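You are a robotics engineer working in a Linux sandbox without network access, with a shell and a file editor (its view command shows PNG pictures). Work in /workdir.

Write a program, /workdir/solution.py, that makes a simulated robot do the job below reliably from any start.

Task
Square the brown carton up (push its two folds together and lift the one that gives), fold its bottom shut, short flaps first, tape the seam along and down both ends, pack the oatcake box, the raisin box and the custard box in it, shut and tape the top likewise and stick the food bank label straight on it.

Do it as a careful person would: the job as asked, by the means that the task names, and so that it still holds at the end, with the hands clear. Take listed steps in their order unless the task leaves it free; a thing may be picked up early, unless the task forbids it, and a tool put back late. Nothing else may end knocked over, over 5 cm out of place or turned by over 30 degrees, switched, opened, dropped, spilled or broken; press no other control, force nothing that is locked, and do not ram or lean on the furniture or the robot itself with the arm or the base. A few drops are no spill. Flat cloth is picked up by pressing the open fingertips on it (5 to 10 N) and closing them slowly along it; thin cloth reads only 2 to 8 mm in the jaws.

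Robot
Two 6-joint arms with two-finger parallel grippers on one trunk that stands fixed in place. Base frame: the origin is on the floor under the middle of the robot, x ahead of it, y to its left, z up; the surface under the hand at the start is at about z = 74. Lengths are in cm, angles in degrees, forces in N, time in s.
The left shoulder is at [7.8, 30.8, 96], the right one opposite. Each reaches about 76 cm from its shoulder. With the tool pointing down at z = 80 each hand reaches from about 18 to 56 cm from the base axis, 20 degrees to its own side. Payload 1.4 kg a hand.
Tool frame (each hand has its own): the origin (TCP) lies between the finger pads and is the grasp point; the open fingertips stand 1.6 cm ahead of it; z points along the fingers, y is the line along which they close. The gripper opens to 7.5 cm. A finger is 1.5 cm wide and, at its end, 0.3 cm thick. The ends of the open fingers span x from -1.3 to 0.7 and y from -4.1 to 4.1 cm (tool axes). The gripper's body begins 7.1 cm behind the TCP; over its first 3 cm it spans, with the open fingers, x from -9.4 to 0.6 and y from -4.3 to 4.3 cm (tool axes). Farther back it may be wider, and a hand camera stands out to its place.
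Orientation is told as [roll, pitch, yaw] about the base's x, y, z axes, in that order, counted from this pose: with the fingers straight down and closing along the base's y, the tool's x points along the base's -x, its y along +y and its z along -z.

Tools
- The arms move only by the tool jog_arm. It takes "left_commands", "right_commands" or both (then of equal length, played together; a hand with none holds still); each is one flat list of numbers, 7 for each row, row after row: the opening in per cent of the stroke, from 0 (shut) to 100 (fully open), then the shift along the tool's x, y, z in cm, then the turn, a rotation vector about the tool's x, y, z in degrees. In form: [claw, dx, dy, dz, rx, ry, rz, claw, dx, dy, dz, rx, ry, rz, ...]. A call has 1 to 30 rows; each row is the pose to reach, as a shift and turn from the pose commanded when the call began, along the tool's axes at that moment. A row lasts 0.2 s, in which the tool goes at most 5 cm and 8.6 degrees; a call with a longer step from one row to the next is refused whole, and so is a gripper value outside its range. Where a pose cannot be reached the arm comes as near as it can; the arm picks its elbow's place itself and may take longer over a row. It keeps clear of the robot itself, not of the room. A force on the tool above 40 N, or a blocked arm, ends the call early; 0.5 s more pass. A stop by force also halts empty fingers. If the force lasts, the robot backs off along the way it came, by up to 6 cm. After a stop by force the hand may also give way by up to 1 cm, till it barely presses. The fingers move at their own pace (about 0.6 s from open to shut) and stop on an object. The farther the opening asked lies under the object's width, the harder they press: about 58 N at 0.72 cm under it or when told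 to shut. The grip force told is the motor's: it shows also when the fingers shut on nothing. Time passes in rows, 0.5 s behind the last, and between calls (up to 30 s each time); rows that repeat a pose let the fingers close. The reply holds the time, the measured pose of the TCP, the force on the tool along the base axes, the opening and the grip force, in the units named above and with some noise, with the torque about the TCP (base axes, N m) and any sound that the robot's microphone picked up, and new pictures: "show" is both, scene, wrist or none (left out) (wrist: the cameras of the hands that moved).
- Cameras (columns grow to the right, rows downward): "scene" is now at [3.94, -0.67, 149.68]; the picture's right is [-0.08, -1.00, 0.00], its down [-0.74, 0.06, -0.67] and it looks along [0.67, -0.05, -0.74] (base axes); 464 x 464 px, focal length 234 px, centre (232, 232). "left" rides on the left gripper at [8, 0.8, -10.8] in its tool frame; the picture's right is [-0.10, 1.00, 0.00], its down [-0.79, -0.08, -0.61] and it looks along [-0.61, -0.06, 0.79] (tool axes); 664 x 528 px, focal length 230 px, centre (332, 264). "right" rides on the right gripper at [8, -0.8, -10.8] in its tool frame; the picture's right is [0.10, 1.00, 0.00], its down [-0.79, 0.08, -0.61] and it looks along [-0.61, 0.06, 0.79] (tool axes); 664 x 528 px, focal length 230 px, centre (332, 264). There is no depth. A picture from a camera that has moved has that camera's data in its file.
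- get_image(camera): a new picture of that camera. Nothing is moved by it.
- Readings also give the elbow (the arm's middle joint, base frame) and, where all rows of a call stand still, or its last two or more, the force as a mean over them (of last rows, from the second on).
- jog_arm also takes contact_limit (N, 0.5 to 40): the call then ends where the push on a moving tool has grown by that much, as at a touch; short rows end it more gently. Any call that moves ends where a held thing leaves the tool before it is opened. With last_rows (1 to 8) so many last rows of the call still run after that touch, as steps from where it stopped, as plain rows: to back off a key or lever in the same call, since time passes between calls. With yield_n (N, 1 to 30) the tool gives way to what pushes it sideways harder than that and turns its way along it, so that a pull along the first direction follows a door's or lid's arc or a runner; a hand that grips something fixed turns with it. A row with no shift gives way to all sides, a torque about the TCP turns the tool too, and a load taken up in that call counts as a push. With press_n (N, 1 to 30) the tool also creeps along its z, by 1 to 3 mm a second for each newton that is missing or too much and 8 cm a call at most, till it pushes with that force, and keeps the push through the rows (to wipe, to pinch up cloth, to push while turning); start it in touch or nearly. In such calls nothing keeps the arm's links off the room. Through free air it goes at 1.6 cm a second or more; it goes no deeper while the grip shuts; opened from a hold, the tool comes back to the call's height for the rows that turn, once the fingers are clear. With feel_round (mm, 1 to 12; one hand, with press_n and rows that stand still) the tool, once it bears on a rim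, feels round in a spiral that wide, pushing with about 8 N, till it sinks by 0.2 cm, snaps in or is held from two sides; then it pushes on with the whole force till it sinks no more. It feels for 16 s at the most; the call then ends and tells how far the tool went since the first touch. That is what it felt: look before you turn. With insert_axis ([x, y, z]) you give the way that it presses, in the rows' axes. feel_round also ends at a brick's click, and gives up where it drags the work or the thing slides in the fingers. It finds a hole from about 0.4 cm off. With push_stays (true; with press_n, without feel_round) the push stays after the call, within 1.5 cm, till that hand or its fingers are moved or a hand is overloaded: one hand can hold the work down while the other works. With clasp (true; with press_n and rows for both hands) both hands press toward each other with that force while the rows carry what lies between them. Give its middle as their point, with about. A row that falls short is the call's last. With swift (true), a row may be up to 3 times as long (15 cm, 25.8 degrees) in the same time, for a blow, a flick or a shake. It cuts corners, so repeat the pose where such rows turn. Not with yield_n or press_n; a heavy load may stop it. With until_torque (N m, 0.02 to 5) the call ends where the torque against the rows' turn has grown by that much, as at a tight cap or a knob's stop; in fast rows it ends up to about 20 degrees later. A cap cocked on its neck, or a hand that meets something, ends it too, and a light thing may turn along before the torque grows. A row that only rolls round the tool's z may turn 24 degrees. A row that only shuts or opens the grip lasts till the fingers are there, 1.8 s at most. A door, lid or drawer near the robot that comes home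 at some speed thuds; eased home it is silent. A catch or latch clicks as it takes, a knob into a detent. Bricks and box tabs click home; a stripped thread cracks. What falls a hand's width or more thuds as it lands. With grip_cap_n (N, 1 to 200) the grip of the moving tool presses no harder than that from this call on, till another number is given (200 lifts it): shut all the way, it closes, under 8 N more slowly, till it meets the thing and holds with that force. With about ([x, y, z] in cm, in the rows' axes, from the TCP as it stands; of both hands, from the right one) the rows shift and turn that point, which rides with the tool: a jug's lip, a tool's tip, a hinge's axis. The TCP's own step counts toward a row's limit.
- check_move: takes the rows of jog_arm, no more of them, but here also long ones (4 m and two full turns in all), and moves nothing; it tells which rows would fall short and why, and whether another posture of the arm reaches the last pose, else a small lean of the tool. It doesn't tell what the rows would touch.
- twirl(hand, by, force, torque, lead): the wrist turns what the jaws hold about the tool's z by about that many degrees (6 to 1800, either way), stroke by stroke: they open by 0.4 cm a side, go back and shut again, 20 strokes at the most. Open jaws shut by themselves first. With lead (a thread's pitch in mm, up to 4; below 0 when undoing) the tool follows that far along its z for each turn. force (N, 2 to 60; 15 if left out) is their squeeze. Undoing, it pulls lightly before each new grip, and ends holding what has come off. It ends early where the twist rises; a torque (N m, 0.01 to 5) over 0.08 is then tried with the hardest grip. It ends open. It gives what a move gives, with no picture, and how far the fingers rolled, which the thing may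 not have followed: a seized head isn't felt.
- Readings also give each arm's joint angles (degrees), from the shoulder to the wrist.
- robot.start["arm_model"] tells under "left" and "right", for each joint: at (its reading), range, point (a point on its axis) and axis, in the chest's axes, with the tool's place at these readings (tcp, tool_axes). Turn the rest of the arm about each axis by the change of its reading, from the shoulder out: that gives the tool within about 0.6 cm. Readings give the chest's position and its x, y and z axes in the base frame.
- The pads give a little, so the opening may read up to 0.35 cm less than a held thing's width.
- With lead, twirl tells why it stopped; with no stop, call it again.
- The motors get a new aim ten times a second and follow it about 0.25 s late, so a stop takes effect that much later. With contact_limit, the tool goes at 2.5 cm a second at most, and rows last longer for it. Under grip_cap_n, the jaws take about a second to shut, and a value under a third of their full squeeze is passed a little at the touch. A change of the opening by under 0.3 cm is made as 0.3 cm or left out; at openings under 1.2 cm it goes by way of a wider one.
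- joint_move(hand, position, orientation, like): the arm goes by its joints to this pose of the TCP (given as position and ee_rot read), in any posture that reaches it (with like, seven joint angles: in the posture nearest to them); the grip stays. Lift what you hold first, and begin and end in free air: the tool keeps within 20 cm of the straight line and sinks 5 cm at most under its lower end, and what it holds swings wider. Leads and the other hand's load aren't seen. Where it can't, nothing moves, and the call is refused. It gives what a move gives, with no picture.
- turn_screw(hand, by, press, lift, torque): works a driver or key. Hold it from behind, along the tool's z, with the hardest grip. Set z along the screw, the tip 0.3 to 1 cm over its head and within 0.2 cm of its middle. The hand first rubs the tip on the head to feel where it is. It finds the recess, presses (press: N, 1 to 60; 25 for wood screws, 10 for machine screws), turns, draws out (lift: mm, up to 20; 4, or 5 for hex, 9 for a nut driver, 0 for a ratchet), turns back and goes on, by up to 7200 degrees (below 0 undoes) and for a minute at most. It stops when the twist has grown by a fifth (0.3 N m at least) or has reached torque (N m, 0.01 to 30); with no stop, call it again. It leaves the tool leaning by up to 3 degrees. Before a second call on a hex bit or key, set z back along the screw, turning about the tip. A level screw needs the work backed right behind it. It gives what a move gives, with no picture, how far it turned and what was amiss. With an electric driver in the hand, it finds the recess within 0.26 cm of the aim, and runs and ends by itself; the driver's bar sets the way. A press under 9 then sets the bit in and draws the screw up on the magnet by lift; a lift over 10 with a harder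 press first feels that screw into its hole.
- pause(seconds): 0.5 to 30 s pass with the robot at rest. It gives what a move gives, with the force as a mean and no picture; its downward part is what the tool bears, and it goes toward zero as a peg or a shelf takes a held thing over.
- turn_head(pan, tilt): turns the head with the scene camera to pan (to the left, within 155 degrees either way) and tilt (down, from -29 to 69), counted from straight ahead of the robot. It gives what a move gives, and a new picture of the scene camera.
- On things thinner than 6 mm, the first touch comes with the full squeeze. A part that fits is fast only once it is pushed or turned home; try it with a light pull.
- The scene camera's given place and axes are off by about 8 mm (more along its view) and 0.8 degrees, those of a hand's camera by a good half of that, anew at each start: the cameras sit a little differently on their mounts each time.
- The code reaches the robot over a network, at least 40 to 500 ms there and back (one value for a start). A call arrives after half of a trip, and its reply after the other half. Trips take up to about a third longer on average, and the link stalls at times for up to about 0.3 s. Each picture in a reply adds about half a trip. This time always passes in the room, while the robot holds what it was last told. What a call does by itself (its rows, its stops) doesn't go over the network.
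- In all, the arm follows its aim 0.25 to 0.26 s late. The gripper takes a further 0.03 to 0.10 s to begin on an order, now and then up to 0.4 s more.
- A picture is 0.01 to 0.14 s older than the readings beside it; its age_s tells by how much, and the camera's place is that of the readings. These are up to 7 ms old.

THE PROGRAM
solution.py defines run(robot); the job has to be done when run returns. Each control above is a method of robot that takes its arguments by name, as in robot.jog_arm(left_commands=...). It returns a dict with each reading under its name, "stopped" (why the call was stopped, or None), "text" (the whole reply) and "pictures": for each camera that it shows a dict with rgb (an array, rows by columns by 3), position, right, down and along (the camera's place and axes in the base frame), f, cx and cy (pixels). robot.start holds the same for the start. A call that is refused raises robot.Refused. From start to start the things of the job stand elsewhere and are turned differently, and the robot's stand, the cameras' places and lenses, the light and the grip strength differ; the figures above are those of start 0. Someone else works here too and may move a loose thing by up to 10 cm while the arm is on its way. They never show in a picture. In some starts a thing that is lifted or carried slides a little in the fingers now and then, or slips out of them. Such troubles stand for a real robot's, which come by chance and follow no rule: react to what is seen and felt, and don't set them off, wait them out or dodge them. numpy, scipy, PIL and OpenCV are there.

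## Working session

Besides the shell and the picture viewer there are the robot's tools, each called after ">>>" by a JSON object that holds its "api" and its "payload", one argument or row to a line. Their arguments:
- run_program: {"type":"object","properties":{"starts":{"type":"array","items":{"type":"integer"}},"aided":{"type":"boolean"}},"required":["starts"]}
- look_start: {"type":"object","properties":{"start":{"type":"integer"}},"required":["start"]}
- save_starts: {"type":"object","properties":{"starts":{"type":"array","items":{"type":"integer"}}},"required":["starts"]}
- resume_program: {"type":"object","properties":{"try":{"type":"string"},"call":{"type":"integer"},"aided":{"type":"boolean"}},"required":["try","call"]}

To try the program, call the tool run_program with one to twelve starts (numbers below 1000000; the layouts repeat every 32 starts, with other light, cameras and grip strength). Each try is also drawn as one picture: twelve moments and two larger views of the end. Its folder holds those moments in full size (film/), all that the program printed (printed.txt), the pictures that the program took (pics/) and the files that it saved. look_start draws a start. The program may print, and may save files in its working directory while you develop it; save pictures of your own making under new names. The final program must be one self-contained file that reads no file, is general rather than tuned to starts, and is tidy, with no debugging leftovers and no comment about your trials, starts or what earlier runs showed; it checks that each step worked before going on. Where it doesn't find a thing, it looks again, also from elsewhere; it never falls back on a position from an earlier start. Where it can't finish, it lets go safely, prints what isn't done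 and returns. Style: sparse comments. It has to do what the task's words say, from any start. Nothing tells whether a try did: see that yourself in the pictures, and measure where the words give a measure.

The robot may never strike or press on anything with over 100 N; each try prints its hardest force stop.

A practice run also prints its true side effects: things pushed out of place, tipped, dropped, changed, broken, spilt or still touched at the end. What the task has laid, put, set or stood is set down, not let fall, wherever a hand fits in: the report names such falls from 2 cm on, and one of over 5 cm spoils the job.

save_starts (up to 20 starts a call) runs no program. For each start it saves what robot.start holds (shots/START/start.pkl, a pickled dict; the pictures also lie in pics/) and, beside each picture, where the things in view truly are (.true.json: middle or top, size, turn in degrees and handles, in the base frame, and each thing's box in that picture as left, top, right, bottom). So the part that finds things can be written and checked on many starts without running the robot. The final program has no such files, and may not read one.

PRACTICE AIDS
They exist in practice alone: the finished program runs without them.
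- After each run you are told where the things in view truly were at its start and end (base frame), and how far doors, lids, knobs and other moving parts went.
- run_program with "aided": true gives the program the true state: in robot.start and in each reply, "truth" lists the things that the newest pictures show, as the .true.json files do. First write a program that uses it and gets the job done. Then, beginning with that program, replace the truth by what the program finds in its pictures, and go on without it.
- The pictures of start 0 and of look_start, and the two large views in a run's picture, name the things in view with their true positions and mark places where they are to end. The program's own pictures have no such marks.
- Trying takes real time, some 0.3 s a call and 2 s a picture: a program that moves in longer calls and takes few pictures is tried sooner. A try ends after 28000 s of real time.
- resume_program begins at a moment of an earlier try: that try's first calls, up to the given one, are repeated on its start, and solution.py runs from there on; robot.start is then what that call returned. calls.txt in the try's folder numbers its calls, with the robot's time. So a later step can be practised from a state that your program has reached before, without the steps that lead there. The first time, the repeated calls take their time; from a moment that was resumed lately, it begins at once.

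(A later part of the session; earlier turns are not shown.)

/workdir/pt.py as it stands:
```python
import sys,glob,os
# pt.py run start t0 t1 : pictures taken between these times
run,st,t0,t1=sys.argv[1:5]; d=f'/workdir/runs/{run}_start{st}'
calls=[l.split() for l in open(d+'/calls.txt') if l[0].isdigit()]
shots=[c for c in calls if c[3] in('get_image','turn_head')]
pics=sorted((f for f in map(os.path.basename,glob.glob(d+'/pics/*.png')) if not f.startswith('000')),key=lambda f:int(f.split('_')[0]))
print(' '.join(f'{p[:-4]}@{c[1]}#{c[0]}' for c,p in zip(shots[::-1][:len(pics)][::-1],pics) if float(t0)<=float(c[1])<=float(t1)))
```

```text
start 8: the program ran to its end; ended at 1193 s after 686 calls; force stops 0; side effects: none; picture: runs/108_start8/film.png
truly, at the start (base frame, cm): brown carton middle [38.0, -4.2, 74.2], turned -60.0 degrees; oatcake box middle [31.1, 27.0, 76.0], turned -86.0 degrees; brown carton inside top [34.1, -6.4, 81.8], turned -60.0 degrees; raisin box middle [40.2, 18.2, 75.8], turned -109.0 degrees; custard box middle [51.5, 26.8, 76.1], turned 120.0 degrees; food bank label middle [60.9, 8.3, 81.5], turned -76.0 degrees; brown carton left bottom flap middle [28.9, -5.5, 74.8], turned to 0.0 degrees (shut 90.0, open 0.0); brown carton front bottom flap middle [30.3, -8.7, 74.2], turned to 0.0 degrees (shut 90.0, open 0.0); brown carton left wall middle [36.2, -1.2, 74.8], turned to 2.0 degrees (shut 90.0, open 0.0); brown carton left top flap middle [43.5, 3.1, 74.8], turned to 0.0 degrees (shut 90.0, open 0.0); brown carton front top flap middle [45.6, 0.3, 74.2], turned to 0.0 degrees (shut 90.0, open 0.0); brown carton back bottom flap middle [37.9, -21.6, 75.1], turned to 0.0 degrees (shut 90.0, open 0.0);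 brown carton back wall middle [45.6, -17.1, 75.1], turned to 178.0 degrees (shut 90.0, open 0.0); brown carton back top flap middle [53.2, -12.6, 75.1], turned to 0.0 degrees (shut 90.0, open 0.0); label feeder middle [63.4, 9.0, 77.7], turned -76.0 degrees; red tape gun middle [42.3, -37.7, 76.9], turned 11.0 degrees
truly, at the end (base frame, cm): brown carton middle [47.5, -1.0, 79.2], turned -91.0 degrees; oatcake box middle [43.7, 1.8, 76.7], turned 91.0 degrees; raisin box middle [36.1, 0.8, 76.4], turned 90.0 degrees; custard box middle [40.2, 0.3, 80.7], turned 178.0 degrees; red tape gun middle [42.4, -38.1, 76.9], turned 11.0 degrees
truly, parts that move: brown carton left bottom flap turns from 90 (shut) to 0 (open) degrees: 0 at the start, 0 to 152.6 on the way, 89.7 at the end; brown carton front bottom flap turns from 90 (shut) to 0 (open) degrees: 0 at the start, -2.8 to 90.3 on the way, 90 at the end; brown carton left wall turns from 90 (shut) to 0 (open) degrees: 2 at the start, 2 to 135 on the way, 87.4 at the end; brown carton left top flap turns from 90 (shut) to 0 (open) degrees: 0 at the start, 0 to 97 on the way, 89.9 at the end; brown carton front top flap turns from 90 (shut) to 0 (open) degrees: 0 at the start, -1 to 90.3 on the way, 90.2 at the end; brown carton back bottom flap turns from 90 (shut) to 0 (open) degrees: 0 at the start, -5.6 to 90.3 on the way, 90 at the end; brown carton back wall turns from 90 (shut) to 0 (open) degrees: 178 at the start, 45 to 178 on the way, 92.6 at the end; brown carton back top flap turns from 90 (shut) to 0 (open) degrees: 0 at the start, -1.1 to 90.3 on the way, 89.8 at the end
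stick_label: the label is not in the hand
stick_label: the label is not in the hand
END stow 1189.6

start 17: the program ran to its end; ended at 210 s after 100 calls; force stops 0; side effects: none; picture: runs/108_start17/film.png
truly, at the start (base frame, cm): brown carton middle [32.6, -13.0, 74.2], turned -89.0 degrees; oatcake box middle [25.5, 7.2, 76.0], turned -102.0 degrees; brown carton inside top [28.1, -13.1, 81.8], turned -89.0 degrees; raisin box middle [37.7, 6.2, 75.8], turned -94.0 degrees; custard box middle [53.7, 10.7, 76.1], turned 171.0 degrees; food bank label middle [54.4, -7.9, 81.5], turned -88.0 degrees; brown carton left wall middle [32.5, -9.5, 74.8], turned to 2.0 degrees (shut 90.0, open 0.0); brown carton left bottom flap middle [24.0, -9.6, 74.8], turned to 0.0 degrees (shut 90.0, open 0.0); brown carton front bottom flap middle [23.7, -13.1, 74.2], turned to 0.0 degrees (shut 90.0, open 0.0); brown carton back wall middle [32.8, -28.0, 75.1], turned to 178.0 degrees (shut 90.0, open 0.0); brown carton back bottom flap middle [24.0, -28.1, 75.1], turned to 0.0 degrees (shut 90.0, open 0.0); brown carton left top flap middle [41.0, -9.3, 74.8], turned to 0.0 degrees (shut 90.0, open 0.0); brown carton front top flap middle [41.5, -12.8, 74.2], turned to 0.0 degrees (shut 90.0, open 0.0); brown carton back top flap middle [41.7, -27.8, 75.1], turned to 0.0 degrees (shut 90.0, open 0.0); label feeder middle [57.0, -7.8, 77.7], turned -88.0 degrees
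truly, at the end (base frame, cm): brown carton middle [43.2, 3.1, 78.0], turned -88.0 degrees; oatcake box middle [31.5, 31.7, 76.0], turned 3.0 degrees; brown carton inside top [36.5, 2.9, 83.8], turned -88.0 degrees; raisin box middle [43.1, 39.0, 75.8], turned -87.0 degrees; custard box middle [31.2, 39.9, 76.1], turned -177.0 degrees; food bank label middle [59.8, -7.7, 81.5], turned -89.0 degrees; brown carton left bottom flap middle [34.8, 6.4, 76.0], turned to -1.2 degrees (shut 90.0, open 0.0); brown carton front bottom flap middle [34.8, 2.9, 75.3], turned to 1.7 degrees (shut 90.0, open 0.0); brown carton left wall middle [42.9, 6.6, 78.6], turned to 2.0 degrees (shut 90.0, open 0.0); brown carton right bottom flap middle [35.6, -15.6, 75.6], turned to 0.8 degrees (shut 90.0, open 0.0); brown carton back bottom flap middle [34.9, -12.1, 76.1], turned to -1.0 degrees (shut 90.0, open 0.0); brown carton right wall middle [43.7, -15.4, 78.2], turned to 2.0 degrees (shut 90.0, open 0.0); brown carton back wall middle [43.4, -11.9, 78.9], turned to 178.0 degrees (shut 90.0, open 0.0); brown carton left top flap middle [50.9, 6.9, 81.4], turned to -1.1 degrees (shut 90.0, open 0.0); brown carton front top flap middle [51.6, 3.4, 80.9], turned to 1.2 degrees (shut 90.0, open 0.0); brown carton right top flap middle [51.7, -15.1, 81.0], turned to 1.0 degrees (shut 90.0, open 0.0)
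truly, parts that move: brown carton left wall turns from 90 (shut) to 0 (open) degrees: 2 at the start, 2 to 2 on the way, 2 at the end; brown carton left bottom flap turns from 90 (shut) to 0 (open) degrees: 0 at the start, -1.2 to 0.4 on the way, -1.2 at the end; brown carton front bottom flap turns from 90 (shut) to 0 (open) degrees: 0 at the start, 0 to 1.7 on the way, 1.7 at the end; brown carton back wall turns from 90 (shut) to 0 (open) degrees: 178 at the start, 178 to 178 on the way, 178 at the end; brown carton back bottom flap turns from 90 (shut) to 0 (open) degrees: 0 at the start, -1 to 0 on the way, -1 at the end; brown carton left top flap turns from 90 (shut) to 0 (open) degrees: 0 at the start, -1.1 to 0 on the way, -1.1 at the end; brown carton front top flap turns from 90 (shut) to 0 (open) degrees: 0 at the start, 0 to 1.2 on the way, 1.2 at the end; brown carton back top flap turns from 90 (shut) to 0 (open) degrees: 0 at the start, -0.7 to 0 on the way, -0.7 at the end
square_up: the fold did not come up
  ! t163 left hand out of reach, approached as far as the arm can: row 15 (row 15: the arm would meet the other arm; short by 0.4 cm and 0.0 degrees)
square_up: the carton has moved
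square_up: the carton has moved
TROUBLE square the carton has moved 207.2
END square 207.2

start 18: the program ran to its end; ended at 59 s after 41 calls; force stops 0; side effects: none; picture: runs/108_start18/film.png
truly, at the start (base frame, cm): brown carton middle [38.9, -15.7, 74.2], turned -97.0 degrees; oatcake box middle [27.0, 14.4, 76.0], turned 83.0 degrees; brown carton inside top [34.4, -15.2, 81.8], turned -97.0 degrees; raisin box middle [38.3, 5.5, 75.8], turned -98.0 degrees; custard box middle [47.0, 7.4, 76.1], turned -91.0 degrees; food bank label middle [59.6, 6.5, 81.5], turned -56.0 degrees; brown carton left wall middle [39.3, -12.2, 74.8], turned to 2.0 degrees (shut 90.0, open 0.0); brown carton left bottom flap middle [30.9, -11.2, 74.8], turned to 0.0 degrees (shut 90.0, open 0.0); brown carton front bottom flap middle [30.1, -14.6, 74.2], turned to 0.0 degrees (shut 90.0, open 0.0); brown carton left top flap middle [47.7, -13.2, 74.8], turned to 0.0 degrees (shut 90.0, open 0.0); brown carton back wall middle [37.1, -30.6, 75.1], turned to 178.0 degrees (shut 90.0, open 0.0); brown carton front top flap middle [47.7, -16.7, 74.2], turned to 0.0 degrees (shut 90.0, open 0.0); brown carton back bottom flap middle [28.3, -29.5, 75.1], turned to 0.0 degrees (shut 90.0, open 0.0); brown carton back top flap middle [45.9, -31.6, 75.1], turned to 0.0 degrees (shut 90.0, open 0.0); label feeder middle [61.7, 8.0, 77.7], turned -56.0 degrees; red tape gun middle [41.2, -53.9, 76.9], turned 25.0 degrees
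truly, at the end (base frame, cm): oatcake box middle [22.3, 7.0, 76.0], turned 81.0 degrees; raisin box middle [38.3, 5.5, 75.8], turned -98.0 degrees; custard box middle [47.0, 7.4, 76.1], turned -91.0 degrees; brown carton left wall middle [39.3, -12.2, 74.8], turned to 2.0 degrees (shut 90.0, open 0.0); brown carton back bottom flap middle [28.3, -29.5, 75.1], turned to 0.0 degrees (shut 90.0, open 0.0); red tape gun middle [41.2, -53.9, 76.9], turned 25.0 degrees; brown carton back wall middle [37.1, -30.6, 75.1], turned to 178.0 degrees (shut 90.0, open 0.0); brown carton left top flap middle [47.7, -13.2, 74.8], turned to 0.0 degrees (shut 90.0, open 0.0); label feeder middle [61.7, 8.0, 77.7], turned -56.0 degrees; brown carton front top flap middle [47.7, -16.7, 74.2], turned to 0.0 degrees (shut 90.0, open 0.0); brown carton back top flap middle [45.9, -31.6, 75.1], turned to 0.0 degrees (shut 90.0, open 0.0)
truly, parts that move: brown carton left wall turns from 90 (shut) to 0 (open) degrees: 2 at the start, 2 to 2 on the way, 2 at the end; brown carton left bottom flap turns from 90 (shut) to 0 (open) degrees: 0 at the start, 0 to 0 on the way, 0 at the end; brown carton front bottom flap turns from 90 (shut) to 0 (open) degrees: 0 at the start, 0 to 0 on the way, 0 at the end; brown carton left top flap turns from 90 (shut) to 0 (open) degrees: 0 at the start, 0 to 0 on the way, 0 at the end; brown carton back wall turns from 90 (shut) to 0 (open) degrees: 178 at the start, 178 to 178 on the way, 178 at the end; brown carton front top flap turns from 90 (shut) to 0 (open) degrees: 0 at the start, 0 to 0 on the way, 0 at the end; brown carton back bottom flap turns from 90 (shut) to 0 (open) degrees: 0 at the start, 0 to 0 on the way, 0 at the end; brown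 carton back top flap turns from 90 (shut) to 0 (open) degrees: 0 at the start, 0 to 0 on the way, 0 at the end
  ! t18 stopped in row 3 (left hand): the held thing left the tool; the commanded pose is now the measured one
clear_table: an arm was stopped
  ! t40 stopped in row 3 (left hand): the held thing left the tool; the commanded pose is now the measured one
clear_table: an arm was stopped
clear_table: the oatcake box has moved
TROUBLE clear the oatcake box has moved 55.9
END clear 55.9

start 21: the program ran to its end; ended at 1476 s after 767 calls; force stops 0; side effects: none; picture: runs/108_start21/film.png
truly, at the start (base frame, cm): brown carton middle [45.4, -4.2, 74.2], turned -64.0 degrees; oatcake box middle [40.3, 24.4, 76.0], turned 80.0 degrees; brown carton inside top [41.4, -6.2, 81.8], turned -64.0 degrees; raisin box middle [49.9, 17.3, 75.8], turned -104.0 degrees; custard box middle [58.7, 22.5, 76.1], turned -95.0 degrees; food bank label middle [71.2, 16.1, 81.5], turned -119.0 degrees; brown carton left bottom flap middle [36.2, -4.8, 74.8], turned to 0.0 degrees (shut 90.0, open 0.0); brown carton front bottom flap middle [37.4, -8.1, 74.2], turned to 0.0 degrees (shut 90.0, open 0.0); brown carton left wall middle [43.9, -1.1, 74.8], turned to 2.0 degrees (shut 90.0, open 0.0); brown carton back bottom flap middle [43.9, -21.6, 75.1], turned to 0.0 degrees (shut 90.0, open 0.0); brown carton back wall middle [51.9, -17.8, 75.1], turned to 178.0 degrees (shut 90.0, open 0.0); brown carton left top flap middle [51.5, 2.6, 74.8], turned to 0.0 degrees (shut 90.0, open 0.0); brown carton front top flap middle [53.4, -0.4, 74.2], turned to 0.0 degrees (shut 90.0, open 0.0); brown carton back top flap middle [59.9, -13.9, 75.1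], turned to 0.0 degrees (shut 90.0, open 0.0); red tape gun middle [52.1, -43.5, 76.9], turned 14.0 degrees
truly, at the end (base frame, cm): food bank label middle [45.2, -0.1, 84.5], turned -173.0 degrees
truly, parts that move: brown carton left bottom flap turns from 90 (shut) to 0 (open) degrees: 0 at the start, 0 to 158.9 on the way, 89.7 at the end; brown carton front bottom flap turns from 90 (shut) to 0 (open) degrees: 0 at the start, -2.8 to 90.6 on the way, 90 at the end; brown carton left wall turns from 90 (shut) to 0 (open) degrees: 2 at the start, 2 to 134.7 on the way, 87.4 at the end; brown carton back bottom flap turns from 90 (shut) to 0 (open) degrees: 0 at the start, -7 to 90.5 on the way, 90 at the end; brown carton back wall turns from 90 (shut) to 0 (open) degrees: 178 at the start, 45.3 to 178 on the way, 92.6 at the end; brown carton left top flap turns from 90 (shut) to 0 (open) degrees: 0 at the start, 0 to 97 on the way, 89.9 at the end; brown carton front top flap turns from 90 (shut) to 0 (open) degrees: 0 at the start, -3.7 to 90.3 on the way, 90.3 at the end; brown carton back top flap turns from 90 (shut) to 0 (open) degrees: 0 at the start, -3.3 to 90.4 on the way, 89.9 at the end
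stand_up: the carton did not stand up
  ! t971 heard: thud
  ! t971 stopped in row 30 (right hand): the held thing left the tool; the commanded pose is now the measured one
tape_end: an arm was stopped on its way
tape_end: the tape does not cover the seam and the end
END stow 1471.5

start 25: the program ran to its end; ended at 908 s after 424 calls; force stops 1, the hardest at 40 N; side effects: none; picture: runs/108_start25/film.png
truly, at the start (base frame, cm): brown carton middle [34.1, -6.2, 74.2], turned -88.0 degrees; oatcake box middle [24.9, 30.9, 76.0], turned -91.0 degrees; brown carton inside top [29.7, -6.4, 81.8], turned -88.0 degrees; raisin box middle [32.0, 16.7, 75.8], turned 126.0 degrees; custard box middle [48.7, 24.4, 76.1], turned -117.0 degrees; food bank label middle [57.3, 0.2, 81.5], turned -92.0 degrees; brown carton left wall middle [34.0, -2.7, 74.8], turned to 2.0 degrees (shut 90.0, open 0.0); brown carton front bottom flap middle [25.3, -6.5, 74.2], turned to 0.0 degrees (shut 90.0, open 0.0); brown carton back wall middle [34.6, -21.2, 75.1], turned to 178.0 degrees (shut 90.0, open 0.0); brown carton left bottom flap middle [25.5, -3.0, 74.8], turned to 0.0 degrees (shut 90.0, open 0.0); brown carton back bottom flap middle [25.7, -21.5, 75.1], turned to 0.0 degrees (shut 90.0, open 0.0); brown carton front top flap middle [43.0, -6.0, 74.2], turned to 0.0 degrees (shut 90.0, open 0.0); brown carton left top flap middle [42.5, -2.5, 74.8], turned to 0.0 degrees (shut 90.0, open 0.0); brown carton back top flap middle [43.5, -20.9, 75.1], turned to 0.0 degrees (shut 90.0, open 0.0); label feeder middle [59.9, 0.1, 77.7], turned -92.0 degrees; red tape gun middle [41.3, -41.1, 76.9], turned 25.0 degrees
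truly, at the end (base frame, cm): custard box middle [35.7, 51.4, 76.1], turned -94.0 degrees; red tape gun middle [41.3, -42.2, 76.9], turned 26.0 degrees
truly, parts that move: brown carton left wall turns from 90 (shut) to 0 (open) degrees: 2 at the start, 2 to 135 on the way, 87.5 at the end; brown carton front bottom flap turns from 90 (shut) to 0 (open) degrees: 0 at the start, -3.4 to 90.5 on the way, 90.3 at the end; brown carton back wall turns from 90 (shut) to 0 (open) degrees: 178 at the start, 45 to 178 on the way, 92.5 at the end; brown carton left bottom flap turns from 90 (shut) to 0 (open) degrees: 0 at the start, -1.1 to 163.1 on the way, 90 at the end; brown carton back bottom flap turns from 90 (shut) to 0 (open) degrees: 0 at the start, -7.6 to 90.4 on the way, 90.3 at the end; brown carton front top flap turns from 90 (shut) to 0 (open) degrees: 0 at the start, -1.6 to 4.7 on the way, 0.8 at the end; brown carton left top flap turns from 90 (shut) to 0 (open) degrees: 0 at the start, -0.2 to 0 on the way, -0.2 at the end; brown carton back top flap turns from 90 (shut) to 0 (open) degrees: 0 at the start, -3.3 to 2.9 on the way, -1 at the end
  ! t168 stopped in row 14 (left hand): the force on the tool passed its limit at 40 N (the readings are from after the stop); the commanded pose is now the measured one
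square_up: an arm was stopped
square_up: lost sight of the carton
pack: the custard box has moved
pack: the custard box has moved
pack: the custard box has moved
TROUBLE pack3 the custard box has moved 903.4
END pack3 903.4

start 26: the program ran to its end; ended at 760 s after 397 calls; force stops 0; side effects: none; picture: runs/108_start26/film.png
truly, at the start (base frame, cm): brown carton middle [53.4, -18.8, 74.2], turned -93.0 degrees; oatcake box middle [40.5, 10.1, 76.0], turned -100.0 degrees; brown carton inside top [48.9, -18.6, 81.8], turned -93.0 degrees; raisin box middle [50.5, 3.6, 75.8], turned 97.0 degrees; custard box middle [62.2, 10.8, 76.1], turned 155.0 degrees; food bank label middle [71.4, -15.1, 81.5], turned -88.0 degrees; brown carton left bottom flap middle [45.1, -14.9, 74.8], turned to 0.0 degrees (shut 90.0, open 0.0); brown carton front bottom flap middle [44.5, -18.4, 74.2], turned to 0.0 degrees (shut 90.0, open 0.0); brown carton back bottom flap middle [43.7, -33.3, 75.1], turned to 0.0 degrees (shut 90.0, open 0.0); brown carton left wall middle [53.5, -15.3, 74.8], turned to 2.0 degrees (shut 90.0, open 0.0); brown carton back wall middle [52.6, -33.8, 75.1], turned to 178.0 degrees (shut 90.0, open 0.0); brown carton left top flap middle [62.0, -15.7, 74.8], turned to 0.0 degrees (shut 90.0, open 0.0); brown carton front top flap middle [62.2, -19.3, 74.2], turned to 0.0 degrees (shut 90.0, open 0.0)
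truly, at the end (base frame, cm): brown carton middle [31.8, -4.9, 86.6], turned -79.0 degrees; brown carton inside top [39.3, -3.4, 91.1], turned -79.0 degrees; raisin box middle [53.4, 40.5, 75.8], turned -176.0 degrees; food bank label middle [71.4, -15.2, 81.5], turned -88.0 degrees
truly, parts that move: brown carton left bottom flap turns from 90 (shut) to 0 (open) degrees: 0 at the start, -0.3 to 156.4 on the way, 92 at the end; brown carton front bottom flap turns from 90 (shut) to 0 (open) degrees: 0 at the start, -3.2 to 39.6 on the way, 20.4 at the end; brown carton back bottom flap turns from 90 (shut) to 0 (open) degrees: 0 at the start, -4.4 to 62.3 on the way, 28.7 at the end; brown carton left wall turns from 90 (shut) to 0 (open) degrees: 2 at the start, 2 to 135 on the way, 87.4 at the end; brown carton back wall turns from 90 (shut) to 0 (open) degrees: 178 at the start, 45 to 178 on the way, 92.6 at the end; brown carton left top flap turns from 90 (shut) to 0 (open) degrees: 0 at the start, -3.8 to 4.4 on the way, -0.5 at the end; brown carton front top flap turns from 90 (shut) to 0 (open) degrees: 0 at the start, -6 to 2.5 on the way, 1.1 at the end; brown carton back top flap turns from 90 (shut) to 0 (open) degrees: 0 at the start, -1.6 to 6.6 on the way, -0.4 at the end
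square_up: the fold did not come up
tape_end: the roller did not get over the edge
tape_end: the tape does not cover the seam and the end
tape_end: the tape does not cover the seam and the end
TROUBLE tape1 the tape does not cover the seam and the end 756.2
END tape1 756.2

start 29: the program ran to its end; ended at 305 s after 141 calls; force stops 0; side effects: none; picture: runs/108_start29/film.png
truly, at the start (base frame, cm): brown carton middle [44.9, -2.4, 74.2], turned -99.0 degrees; oatcake box middle [30.9, 18.7, 76.0], turned 97.0 degrees; brown carton inside top [40.5, -1.6, 81.8], turned -99.0 degrees; raisin box middle [41.6, 17.9, 75.8], turned -70.0 degrees; custard box middle [52.7, 25.6, 76.1], turned 123.0 degrees; food bank label middle [66.4, 20.6, 81.5], turned -111.0 degrees; brown carton back bottom flap middle [33.7, -15.7, 75.1], turned to 0.0 degrees (shut 90.0, open 0.0); brown carton front bottom flap middle [36.2, -0.9, 74.2], turned to 0.0 degrees (shut 90.0, open 0.0); brown carton left bottom flap middle [37.1, 2.5, 74.8], turned to 0.0 degrees (shut 90.0, open 0.0); brown carton back wall middle [42.5, -17.2, 75.1], turned to 178.0 degrees (shut 90.0, open 0.0); brown carton left wall middle [45.5, 1.1, 74.8], turned to 2.0 degrees (shut 90.0, open 0.0); brown carton back top flap middle [51.2, -18.6, 75.1], turned to 0.0 degrees (shut 90.0, open 0.0); brown carton front top flap middle [53.7, -3.8, 74.2], turned to 0.0 degrees (shut 90.0, open 0.0); brown carton left top flap middle [53.9, -0.3, 74.8], turned to 0.0 degrees (shut 90.0, open 0.0); label feeder middle [68.8, 19.7, 77.7], turned -111.0 degrees; red tape gun middle [45.9, -41.5, 76.9], turned 28.0 degrees
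truly, at the end (base frame, cm): brown carton middle [29.8, 2.5, 86.6], turned -46.0 degrees; oatcake box middle [27.6, 41.9, 76.0], turned 90.0 degrees; brown carton inside top [35.3, 7.8, 91.1], turned -46.0 degrees; raisin box middle [42.7, 52.2, 75.8], turned -92.0 degrees; food bank label middle [66.4, 20.6, 81.5], turned -111.0 degrees; brown carton right bottom flap middle [44.6, -2.8, 95.1], turned to 1.5 degrees (shut 90.0, open 0.0); brown carton left bottom flap middle [29.3, 13.2, 95.1], turned to 1.4 degrees (shut 90.0, open 0.0); brown carton right wall middle [44.6, -2.9, 86.6], turned to 66.4 degrees (shut 90.0, open 0.0); brown carton left wall middle [29.2, 13.3, 86.6], turned to 66.4 degrees (shut 90.0, open 0.0); brown carton front bottom flap middle [29.8, 2.5, 95.5], turned to -0.3 degrees (shut 90.0, open 0.0); brown carton right top flap middle [44.6, -2.9, 78.2], turned to -0.0 degrees (shut 90.0, open 0.0); brown carton left top flap middle [29.2, 13.3, 78.2], turned to -0.0 degrees (shut 90.0, open 0.0); brown carton back top flap middle [44.1, 7.9, 77.8], turned to 0.7 degrees (shut 90.0, open 0.0); brown carton front top flap middle [29.8, 2.5, 77.8], turned to 0.9 degrees (shut 90.0, open 0.0); red tape gun middle [45.9, -41.5, 76.9], turned 28.0 degrees; label feeder middle [68.8, 19.7, 77.7], turned -111.0 degrees
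truly, parts that move: brown carton back bottom flap turns from 90 (shut) to 0 (open) degrees: 0 at the start, -9.5 to 1.4 on the way, -1.4 at the end; brown carton front bottom flap turns from 90 (shut) to 0 (open) degrees: 0 at the start, -3.4 to 0.3 on the way, -0.3 at the end; brown carton left bottom flap turns from 90 (shut) to 0 (open) degrees: 0 at the start, 0 to 8.1 on the way, 1.4 at the end; brown carton back wall turns from 90 (shut) to 0 (open) degrees: 178 at the start, 45 to 178 on the way, 113.6 at the end; brown carton left wall turns from 90 (shut) to 0 (open) degrees: 2 at the start, 2 to 135 on the way, 66.4 at the end; brown carton back top flap turns from 90 (shut) to 0 (open) degrees: 0 at the start, 0 to 0.7 on the way, 0.7 at the end; brown carton front top flap turns from 90 (shut) to 0 (open) degrees: 0 at the start, 0 to 5 on the way, 0.9 at the end; brown carton left top flap turns from 90 (shut) to 0 (open) degrees: 0 at the start, 0 to 0 on the way, -0 at the end
  ! t176 stopped in row 8 (right hand): the held thing left the tool; the commanded pose is now the measured one
fold_short: the fingers did not meet the walls
fold_short: the fingers did not meet the walls
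fold_short: the fingers did not meet the walls
TROUBLE short1 the fingers did not meet the walls 301.1
END short1 301.1

start 30: the program ran to its end; ended at 665 s after 354 calls; force stops 0; side effects: none; picture: runs/108_start30/film.png
truly, at the start (base frame, cm): brown carton middle [52.0, -12.5, 74.2], turned -90.0 degrees; oatcake box middle [40.5, 19.0, 76.0], turned -124.0 degrees; brown carton inside top [47.5, -12.5, 81.8], turned -90.0 degrees; raisin box middle [53.2, 8.1, 75.8], turned -132.0 degrees; custard box middle [68.5, 13.4, 76.1], turned 50.0 degrees; food bank label middle [74.0, 0.0, 81.5], turned -90.0 degrees; brown carton left bottom flap middle [43.5, -9.0, 74.8], turned to 0.0 degrees (shut 90.0, open 0.0); brown carton front bottom flap middle [43.1, -12.5, 74.2], turned to 0.0 degrees (shut 90.0, open 0.0); brown carton back bottom flap middle [43.1, -27.5, 75.1], turned to 0.0 degrees (shut 90.0, open 0.0); brown carton left wall middle [52.0, -9.0, 74.8], turned to 2.0 degrees (shut 90.0, open 0.0); brown carton back wall middle [52.0, -27.5, 75.1], turned to 178.0 degrees (shut 90.0, open 0.0); brown carton left top flap middle [60.5, -9.0, 74.8], turned to 0.0 degrees (shut 90.0, open 0.0); brown carton front top flap middle [60.9, -12.5, 74.2], turned to 0.0 degrees (shut 90.0, open 0.0); brown carton back top flap middle [60.9, -27.5, 75.1], turned to 0.0 degrees (shut 90.0, open 0.0)
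truly, at the end (base frame, cm): brown carton middle [34.5, -0.6, 79.2], turned 92.0 degrees; oatcake box middle [36.5, 42.0, 76.0], turned -89.0 degrees; raisin box middle [45.9, 44.0, 75.8], turned -91.0 degrees; custard box middle [68.5, 13.4, 76.1], turned 50.0 degrees; food bank label middle [74.0, 0.0, 81.5], turned -90.0 degrees
truly, parts that move: brown carton left bottom flap turns from 90 (shut) to 0 (open) degrees: 0 at the start, 0 to 151 on the way, 89.9 at the end; brown carton front bottom flap turns from 90 (shut) to 0 (open) degrees: 0 at the start, -3 to 90.3 on the way, 90.1 at the end; brown carton back bottom flap turns from 90 (shut) to 0 (open) degrees: 0 at the start, -4.8 to 90.3 on the way, 90.2 at the end; brown carton left wall turns from 90 (shut) to 0 (open) degrees: 2 at the start, 2 to 135 on the way, 91.1 at the end; brown carton back wall turns from 90 (shut) to 0 (open) degrees: 178 at the start, 45 to 178 on the way, 88.9 at the end; brown carton left top flap turns from 90 (shut) to 0 (open) degrees: 0 at the start, 0 to 0.1 on the way, 0.1 at the end; brown carton front top flap turns from 90 (shut) to 0 (open) degrees: 0 at the start, -1 to 3.4 on the way, 1.2 at the end; brown carton back top flap turns from 90 (shut) to 0 (open) degrees: 0 at the start, -2.4 to 3.4 on the way, 1 at the end
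stand_up: the carton did not stand up
stand_up: missed the flap
stand_up: the carton did not stand up
TROUBLE upright the carton did not stand up 661.4
END upright 661.4

start 31: the program ran to its end; ended at 751 s after 380 calls; force stops 0; side effects: none; picture: runs/108_start31/film.png
truly, at the start (base frame, cm): brown carton middle [48.5, -24.5, 74.2], turned -79.0 degrees; oatcake box middle [45.3, -1.9, 76.0], turned -84.0 degrees; brown carton inside top [44.1, -25.3, 81.8], turned -79.0 degrees; raisin box middle [58.4, 13.8, 75.8], turned 69.0 degrees; custard box middle [56.3, -2.8, 76.1], turned 168.0 degrees; food bank label middle [70.1, -15.0, 81.5], turned -87.0 degrees; brown carton left bottom flap middle [39.5, -22.6, 74.8], turned to 0.0 degrees (shut 90.0, open 0.0); brown carton front bottom flap middle [39.8, -26.1, 74.2], turned to 0.0 degrees (shut 90.0, open 0.0); brown carton left wall middle [47.9, -21.0, 74.8], turned to 2.0 degrees (shut 90.0, open 0.0); brown carton back bottom flap middle [42.6, -40.9, 75.1], turned to 0.0 degrees (shut 90.0, open 0.0); brown carton back wall middle [51.3, -39.2, 75.1], turned to 178.0 degrees (shut 90.0, open 0.0); brown carton left top flap middle [56.2, -19.4, 74.8], turned to 0.0 degrees (shut 90.0, open 0.0); brown carton front top flap middle [57.2, -22.8, 74.2], turned to 0.0 degrees (shut 90.0, open 0.0); brown carton back top flap middle [60.0, -37.5, 75.1], turned to 0.0 degrees (shut 90.0, open 0.0); label feeder middle [72.7, -14.8, 77.7], turned -87.0 degrees
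truly, at the end (base frame, cm): brown carton middle [34.5, 0.2, 86.6], turned -62.0 degrees; custard box middle [54.9, 32.9, 76.1], turned 86.0 degrees; food bank label middle [70.1, -15.0, 81.5], turned -87.0 degrees; brown carton left bottom flap middle [36.9, 10.8, 95.1], turned to 1.4 degrees (shut 90.0, open 0.0); brown carton right bottom flap middle [47.4, -8.7, 95.1], turned to 1.4 degrees (shut 90.0, open 0.0); brown carton left wall middle [36.9, 10.9, 86.6], turned to 67.5 degrees (shut 90.0, open 0.0); brown carton right wall middle [47.4, -8.8, 86.6], turned to 67.5 degrees (shut 90.0, open 0.0); brown carton front bottom flap middle [34.5, 0.2, 95.5], turned to -0.4 degrees (shut 90.0, open 0.0); brown carton back bottom flap middle [49.8, 2.0, 95.5], turned to -1.4 degrees (shut 90.0, open 0.0); brown carton left top flap middle [36.9, 10.9, 78.2], turned to 0.3 degrees (shut 90.0, open 0.0); brown carton right top flap middle [47.4, -8.8, 78.2], turned to 0.0 degrees (shut 90.0, open 0.0); brown carton back wall middle [49.8, 1.9, 86.6], turned to 112.5 degrees (shut 90.0, open 0.0); brown carton front top flap middle [34.5, 0.2, 77.8], turned to 0.1 degrees (shut 90.0, open 0.0); brown carton back top flap middle [49.7, 1.9, 77.8], turned to 0.3 degrees (shut 90.0, open 0.0); label feeder middle [72.7, -14.8, 77.7], turned -87.0 degrees
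truly, parts that move: brown carton left bottom flap turns from 90 (shut) to 0 (open) degrees: 0 at the start, 0 to 11.4 on the way, 1.4 at the end; brown carton front bottom flap turns from 90 (shut) to 0 (open) degrees: 0 at the start, -4.4 to 0.9 on the way, -0.4 at the end; brown carton left wall turns from 90 (shut) to 0 (open) degrees: 2 at the start, 2 to 135 on the way, 67.5 at the end; brown carton back bottom flap turns from 90 (shut) to 0 (open) degrees: 0 at the start, -10 to 1.6 on the way, -1.4 at the end; brown carton back wall turns from 90 (shut) to 0 (open) degrees: 178 at the start, 45 to 178 on the way, 112.5 at the end; brown carton left top flap turns from 90 (shut) to 0 (open) degrees: 0 at the start, 0 to 1.5 on the way, 0.3 at the end; brown carton front top flap turns from 90 (shut) to 0 (open) degrees: 0 at the start, 0 to 5.2 on the way, 0.1 at the end; brown carton back top flap turns from 90 (shut) to 0 (open) degrees: 0 at the start, 0 to 0.7 on the way, 0.3 at the end
fold_short: the carton does not come into place
fold_short: the carton does not come into place
fold_short: the fingers did not meet the walls
TROUBLE short1 the fingers did not meet the walls 747.4
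END short1 747.4
```

```bash
cd /workdir && cat lg.sh; for s in 1 5; do echo == $s; awk '/== short1/,/fold_long/' runs/108_start$s/full.txt | grep -v survey | cut -c1-150; done; python3 pt.py 108 5 225 290
```

```text
# lg.sh run start pattern [n] [width]
grep -E "$3" /workdir/runs/$1_start$2/full.txt | cut -c1-${5:-150} | tail -${4:-30}
== 1
== short1 322.5
[carton t322] [41.9 -0.5] 3.00 h25.2 a3 fit0.99 lw=91
[unmoved t330] carton [0. -0.2] 0.70 0.98 Le[-0.  0.1 -0.1] Re[0.1 0.2 0.7] lbf=94 lw=91 rbf=91
[crease t335] 12 -0.34 5.50 [0. 0.] Le[-0.1 0.2 -0.4] Re[-0.6 -0.1 -0.1] bbf=19 fbf=11 lbf=94 lw=92 rbf=91
[crease t336] 18 0.09 4.90 [-0.4 -0. ] Le[-0.4 0.1 -0.5] Re[-0. -0.1 -0.1] bbf=22 fbf=11 lbf=94 lw=92 rbf=91
[crease t337] 24 0.42 5.00 [-1.2 -0.1] Le[-0.7 0. -0.6] Re[0.6 -0.1 -0.1] bbf=24 btf=2 fbf=13 lbf=94 lw=92 rbf=91
[crease t338] 30 0.49 5.80 [-2. -0.5] Le[-0.8 0. -0.5] Re[0.7 -0.1 -0.2] bbf=31 btf=3 fbf=14 lbf=94 lw=92 rbf=91
[crease t339] 30 0.29 6.70 [-2. -1.1] Le[-0.6 -0. -0.6] Re[0.6 -0.2 -0.3] bbf=34 btf=3 fbf=14 lbf=94 lw=92 rbf=91
[crease t340] 36 0.16 7.20 [-2. -1.8] Le[-0.9 0.2 -0.8] Re[0.6 -0.2 -0.6] bbf=46 btf=3 fbf=14 lbf=94 lw=92 rbf=91
[crease t341] 43 -1.62 7.50 [-2. -2.] Le[0.1 0.9 -1.4] Re[-1.6 -0.1 -1.5] bbf=26 btf=2 lbf=94 lw=91 rbf=91
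[crease t342] 50 -1.66 4.60 [-2. -2.] Le[0.3 0.6 -0.7] Re[-2.2 0. -1.5] bbf=26 btf=2 lbf=94 rbf=91
[crease t343] 58 -0.42 2.00 [-1.2 -2. ] Le[0.  0.2 -0.3] Re[-0.8 0.3 -0.2] bbf=26 btf=2 lbf=94 rbf=91
[crease t344] 66 -0.34 2.00 [-1. -1.8] Le[-0.2 0.3 -0.6] Re[-0.4 0.3 -0.1] bbf=26 lbf=94 rbf=91
[crease t345] 74 0.17 2.00 [-1.4 -1.5] Le[-0.3 0.2 -0.6] Re[0. 0.4 0.8] bbf=26 lbf=94 rbf=91
[crease t346] 82 0.64 2.30 [-2. -0.4] Le[-0.4 0.2 -0.5] Re[0.6 0.5 1.6] bbf=26 btf=2 fbf=2 lbf=94 rbf=91
[crease t347] 82 0.48 3.50 [-2. 1.] Le[-0.4 0.2 -0.7] Re[0.5 0.4 1.6] bbf=26 btf=2 lbf=94 rbf=91
[crease t348] 82 0.43 4.30 [-2.  2.7] Le[-0.4 0.2 -0.7] Re[0.4 0.4 1.5] bbf=26 btf=2 lbf=94 rbf=91
[crease t349] 90 0.26 5.10 [-2. 3.] Le[-0.7 0.3 -1.7] Re[0.7 0.4 2.2] bbf=26 btf=2 lbf=94 rbf=91
[short t361] Le[0.1 0.2 0.1] Re[-0.1 0.1 -0.3] bbf=26 lbf=94 lw=89 rbf=91
[carton t366] [46.7 2.8] -18.80 h25.2 a-19 fit0.90 
fold_long: a long flap still stands
== 5
== short1 237.4
[carton t237] [40. -1.2] 2.30 h25.2 a2 fit1.00 
[unmoved t244] carton [-0.1 0.1] 0.40 0.99 Le[-0.1 -0.1 -0.2] Re[0.1 0.3 0.2] lw=91 rbf=87
[crease t248] 12 -0.51 5.50 [0. 0.] Le[0.3 -0.2 0.3] Re[-0.7 -0.1 -0.1] bbf=16 fbf=12 lw=91 rbf=87
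[crease t249] 18 0.03 4.60 [0.6 -0. ] Le[-0.2 -0.2 -0.3] Re[-0. -0.2 -0.1] bbf=17 fbf=13 lw=91 rbf=87
[crease t250] 24 0.30 4.60 [0.2 -0.2] Le[-0.7 -0. -0.8] Re[0.3 -0.2 -0.1] bbf=20 fbf=13 lw=92 rbf=87
[crease t251] 30 0.54 5.20 [-1.2 -0.5] Le[-0.9 -0.3 -0.7] Re[0.7 -0.2 -0. ] bbf=23 btf=2 fbf=14 lbf=89 lw=92 rbf=87
[crease t251] 30 0.35 6.10 [-2. -1.] Le[-0.8 -0.3 -0.7] Re[0.5 -0.2 -0.2] bbf=26 btf=2 fbf=15 lbf=89 lw=92 rbf=87
[crease t252] 36 0.18 6.80 [-2. -1.5] Le[-0.8 -0.3 -0.6] Re[0.4 -0.4 -0.5] bbf=38 btf=3 fbf=15 lbf=89 lw=92 rbf=87
[crease t253] 43 -0.12 7.10 [-2. -2.] Le[-0.8 0.2 -1.1] Re[0.4 -0.4 -0.5] bbf=52 btf=3 fbf=10 lbf=89 lw=92 rbf=87
[crease t254] 50 -1.94 6.90 [-2. -2.] Le[0.3 0.6 -1.2] Re[-2.2 -0.5 -1.7] bbf=25 lbf=89 rbf=87
[crease t255] 58 -1.07 3.40 [-1.6 -2. ] Le[0.2 0.3 -0.5] Re[-1.4 -0.3 -1. ] bbf=25 lbf=89 rbf=87
[crease t255] 66 -0.38 2.00 [-0.9 -2. ] Le[-0.1 0.1 -0.4] Re[-0.5 -0. -0.2] bbf=25 lbf=89 rbf=87
[crease t256] 74 -0.34 2.00 [-1. -1.8] Le[-0.2 0.2 -0.6] Re[-0.3 0. -0.1] bbf=25 lbf=89 rbf=87
[crease t257] 82 -0.13 2.00 [-1.4 -1.5] Le[-0.3 0.2 -0.3] Re[-0.1 0.  0.1] bbf=25 lbf=89 rbf=87
[crease t258] 90 -0.17 2.00 [-1.7 -1.2] Le[-0.2 0.1 -0.4] Re[0. 0. 0.] bbf=25 lbf=89 rbf=87
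[short t269] Le[0.2 0. -0.3] Re[0. -0.1 -0.2] bbf=25 lbf=89 lw=89 rbf=87
[carton t274] [44.2 -2.8] 0.00 h25.2 a0 fit0.93 
fold_long: a long flap still stands
156_scene@237.5#133 157_scene@238.0#134 159_scene@244.3#136 184_scene@274.2#159 185_scene@274.7#160 187_scene@280.1#162
```

```bash
cd /workdir && for s in 1 5 8 21 25 26 30; do echo == $s; grep -E "^\[crs" runs/108_start$s/full.txt | sed -E 's/\[crs t[0-9]+\] ([0-9]+) ([-0-9.]+) ([0-9.]+).*(l[bt]f=[-0-9]+).*(r[bt]f=[-0-9]+).*/\1:\4,\5/' | grep -v crs | sed -E 's/[lr][bt]f=//g' | tr '\n' ' '; echo; done; awk '/== short1/,/== long1/' runs/108_start26/full.txt | grep -v survey | cut -c1-150
```

```text
== 1
14:14,14 24:17,18 34:25,27 34:27,29 46:40,42 60:61,57 75:80,76 92:106,94 110:122,120 130:145,136 151:159,155 
== 5
14:17,16 24:22,24 34:30,33 46:44,46 60:58,59 75:78,75 92:100,95 110:120,117 130:136,134 151:152,149 
== 8
14:15,15 24:19,19 34:28,26 46:40,41 60:53,55 75:69,70 92:97,96 110:123,119 130:137,135 151:153,153 14:15,15 24:18,18 34:27,24 34:29,27 46:41,41 60:55,56 75:69,72 92:92,93 110:93,118 130:94,136 151:94,154 
== 21
14:14,14 24:17,18 34:24,23 34:24,25 46:38,38 60:54,55 75:72,75 92:100,105 110:116,124 130:141,144 151:159,160 14:14,13 24:17,16 34:22,21 34:24,22 46:37,32 60:54,53 75:69,67 92:92,95 110:94,114 130:94,140 151:95,159 
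== 25
14:13,14 24:18,18 34:23,20 34:24,23 46:36,34 46:38,38 60:56,54 75:69,67 75:69,67 75:69,67 75:69,67 75:69,67 92:101,100 110:131,123 130:145,142 151:163,159 
== 26
14:14,15 24:18,19 34:25,28 46:38,46 60:54,62 75:70,75 92:101,102 110:119,120 130:143,138 151:156,153 
== 30
14:17,15 24:22,21 34:31,27 46:46,41 60:60,60 75:76,78 92:97,99 110:117,121 130:140,141 151:151,153 
== short1 314.1
[carton t314] [41.7 2. ] -1.10 h25.2 a-1 fit0.99 
[unmoved t321] carton [0.1 0. ] 0.00 0.99 Le[-0.1 0. -0.3] Re[-0.  0.3 -0.3] lbf=92
[clasp t327] -0.13 Le[-0.2 0.1 -0.1] Re[0.1 -0.2 0.2] lbf=92
[swung t330] Le[0. -0.1 0.1] Re[-0.1 -0. -0.3] lbf=92 lw=91
[carton t337] [41.8 -0.8] 0.00 h25.2 a0 fit0.99 
[unmoved t343] carton [0. 0.] 0.80 0.97 Le[-0.2 0.1 -0.2] Re[0.2 0.1 0.5] lbf=92 lw=91
[crease t350] 12 -0.27 5.50 [0. 0.] Le[0.2 -0.  0.1] Re[-0.4 0.1 0. ] bbf=17 fbf=12 lbf=92 lw=92
[crease t351] 18 0.00 5.00 [0.2 0.1] Le[-0.2 0.1 -0.4] Re[-0.1 0. -0. ] bbf=22 fbf=12 lbf=92 lw=92
[crease t352] 24 0.35 5.00 [-0.4 0.1] Le[-0.7 0. -0.7] Re[0.4 -0. -0. ] bbf=24 fbf=12 lbf=92 lw=92
[crease t353] 30 0.66 5.70 [-1.7 -0.2] Le[-0.9 -0.2 -0.5] Re[0.9 -0.1 0.1] bbf=26 btf=2 fbf=15 lbf=92 lw=92
[crease t354] 30 0.47 6.80 [-2. -0.6] Le[-0.7 -0.2 -0.4] Re[0.7 -0.1 -0.1] bbf=29 btf=3 fbf=15 lbf=92 lw=92
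[crease t355] 30 0.23 7.70 [-2. -1.1] Le[-0.5 -0.2 -0.3] Re[0.3 -0.1 -0.3] bbf=33 btf=2 fbf=17 lbf=92 lw=92
[crease t356] 36 0.00 8.10 [-2. -1.7] Le[-0.6 -0.1 -0.5] Re[0.1 0. -0.5] bbf=43 btf=3 fbf=24 lbf=92 lw=92
[crease t356] 43 0.12 8.10 [-2. -2.] Le[-0.7 -0.3 -0.3] Re[0.3 -0.1 -0.4] bbf=49 btf=3 fbf=30 lbf=92 lw=92
[crease t357] 50 -0.04 8.30 [-2. -2.] Le[-0.5 -0.4 0. ] Re[0. -0.1 -0.6] bbf=62 btf=7 fbf=33 ftf=-3 lbf=92 lw=92
[crease t358] 58 -1.32 8.20 [-1.9 -2. ] Le[-0.6 0.5 -2.1] Re[-1.5 -0. -0.5] bbf=31 fbf=16 lbf=92 lw=92
[crease t359] 66 -0.70 5.90 [-2. -1.1] Le[-0.8 0.7 -1.9] Re[-1.1 -0.  0.4] bbf=31 fbf=14 ftf=-2 lbf=92 lw=92
[crease t360] 74 0.02 4.60 [-2.  0.6] Le[-1.  0.5 -1.4] Re[-0.2 -0.1 1.2] bbf=31 btf=2 fbf=16 ftf=-3 lbf=92 lw=92
[crease t361] 82 0.66 4.70 [-2.  2.3] Le[-1.  0.2 -0.7] Re[1.2 -0.3 1.8] bbf=31 btf=4 fbf=22 ftf=-4 lbf=92 lw=92
[crease t363] 82 0.59 5.80 [-2. 3.] Le[-0.9 0.2 -0.8] Re[1.3 -0.5 1.7] bbf=31 btf=4 fbf=23 ftf=-4 lbf=92 lw=92
[crease t364] 82 0.57 6.90 [-2. 3.] Le[-1.  0.2 -0.8] Re[1.4 -0.5 1.6] bbf=31 btf=4 fbf=24 ftf=-4 lbf=92 lw=92
[crease t365] 82 0.48 7.90 [-2. 3.] Le[-1.  0.2 -0.9] Re[1.6 -0.6 1.5] bbf=31 btf=4 fbf=25 ftf=-5 lbf=92 lw=92
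[crease t366] 82 0.45 8.80 [-2. 3.] Le[-1.  0.2 -0.9] Re[1.8 -0.7 1.4] bbf=31 btf=4 fbf=26 ftf=-5 lbf=92 lw=92
[crease t366] 90 0.67 9.60 [-2. 3.] Le[-1.  0.1 -0.3] Re[3.1 -1.1 1.6] bbf=31 btf=5 fbf=34 ftf=-6 lbf=92 lw=92
[crease t368] 90 0.54 10.00 [-2. 3.] Le[-1.  0.1 -0.3] Re[3.5 -1.2 1.4] bbf=31 btf=6 fbf=38 ftf=-6 lbf=92 lw=92
[crease t368] 90 0.54 10.00 [-2. 3.] Le[-1.  0.1 -0.3] Re[3.5 -1.2 1.4] bbf=31 btf=6 fbf=38 ftf=-6 lbf=92 lw=92
[crease t369] 90 0.54 10.00 [-2. 3.] Le[-1.  0.1 -0.3] Re[3.5 -1.2 1.4] bbf=31 btf=6 fbf=38 ftf=-6 lbf=92 lw=92
[crease t370] 90 0.53 10.00 [-2. 3.] Le[-1.  0.1 -0.3] Re[3.5 -1.2 1.4] bbf=31 btf=6 fbf=38 ftf=-6 lbf=92 lw=92
[short t382] Le[-0.1 -0. -0.1] Re[0.1 -0.1 -0.4] bbf=31 fbf=20 lbf=92 lw=91
[carton t387] [48.5 -2.4] -9.30 h22.2 a-9 fit0.92 
== long1 387.0
```

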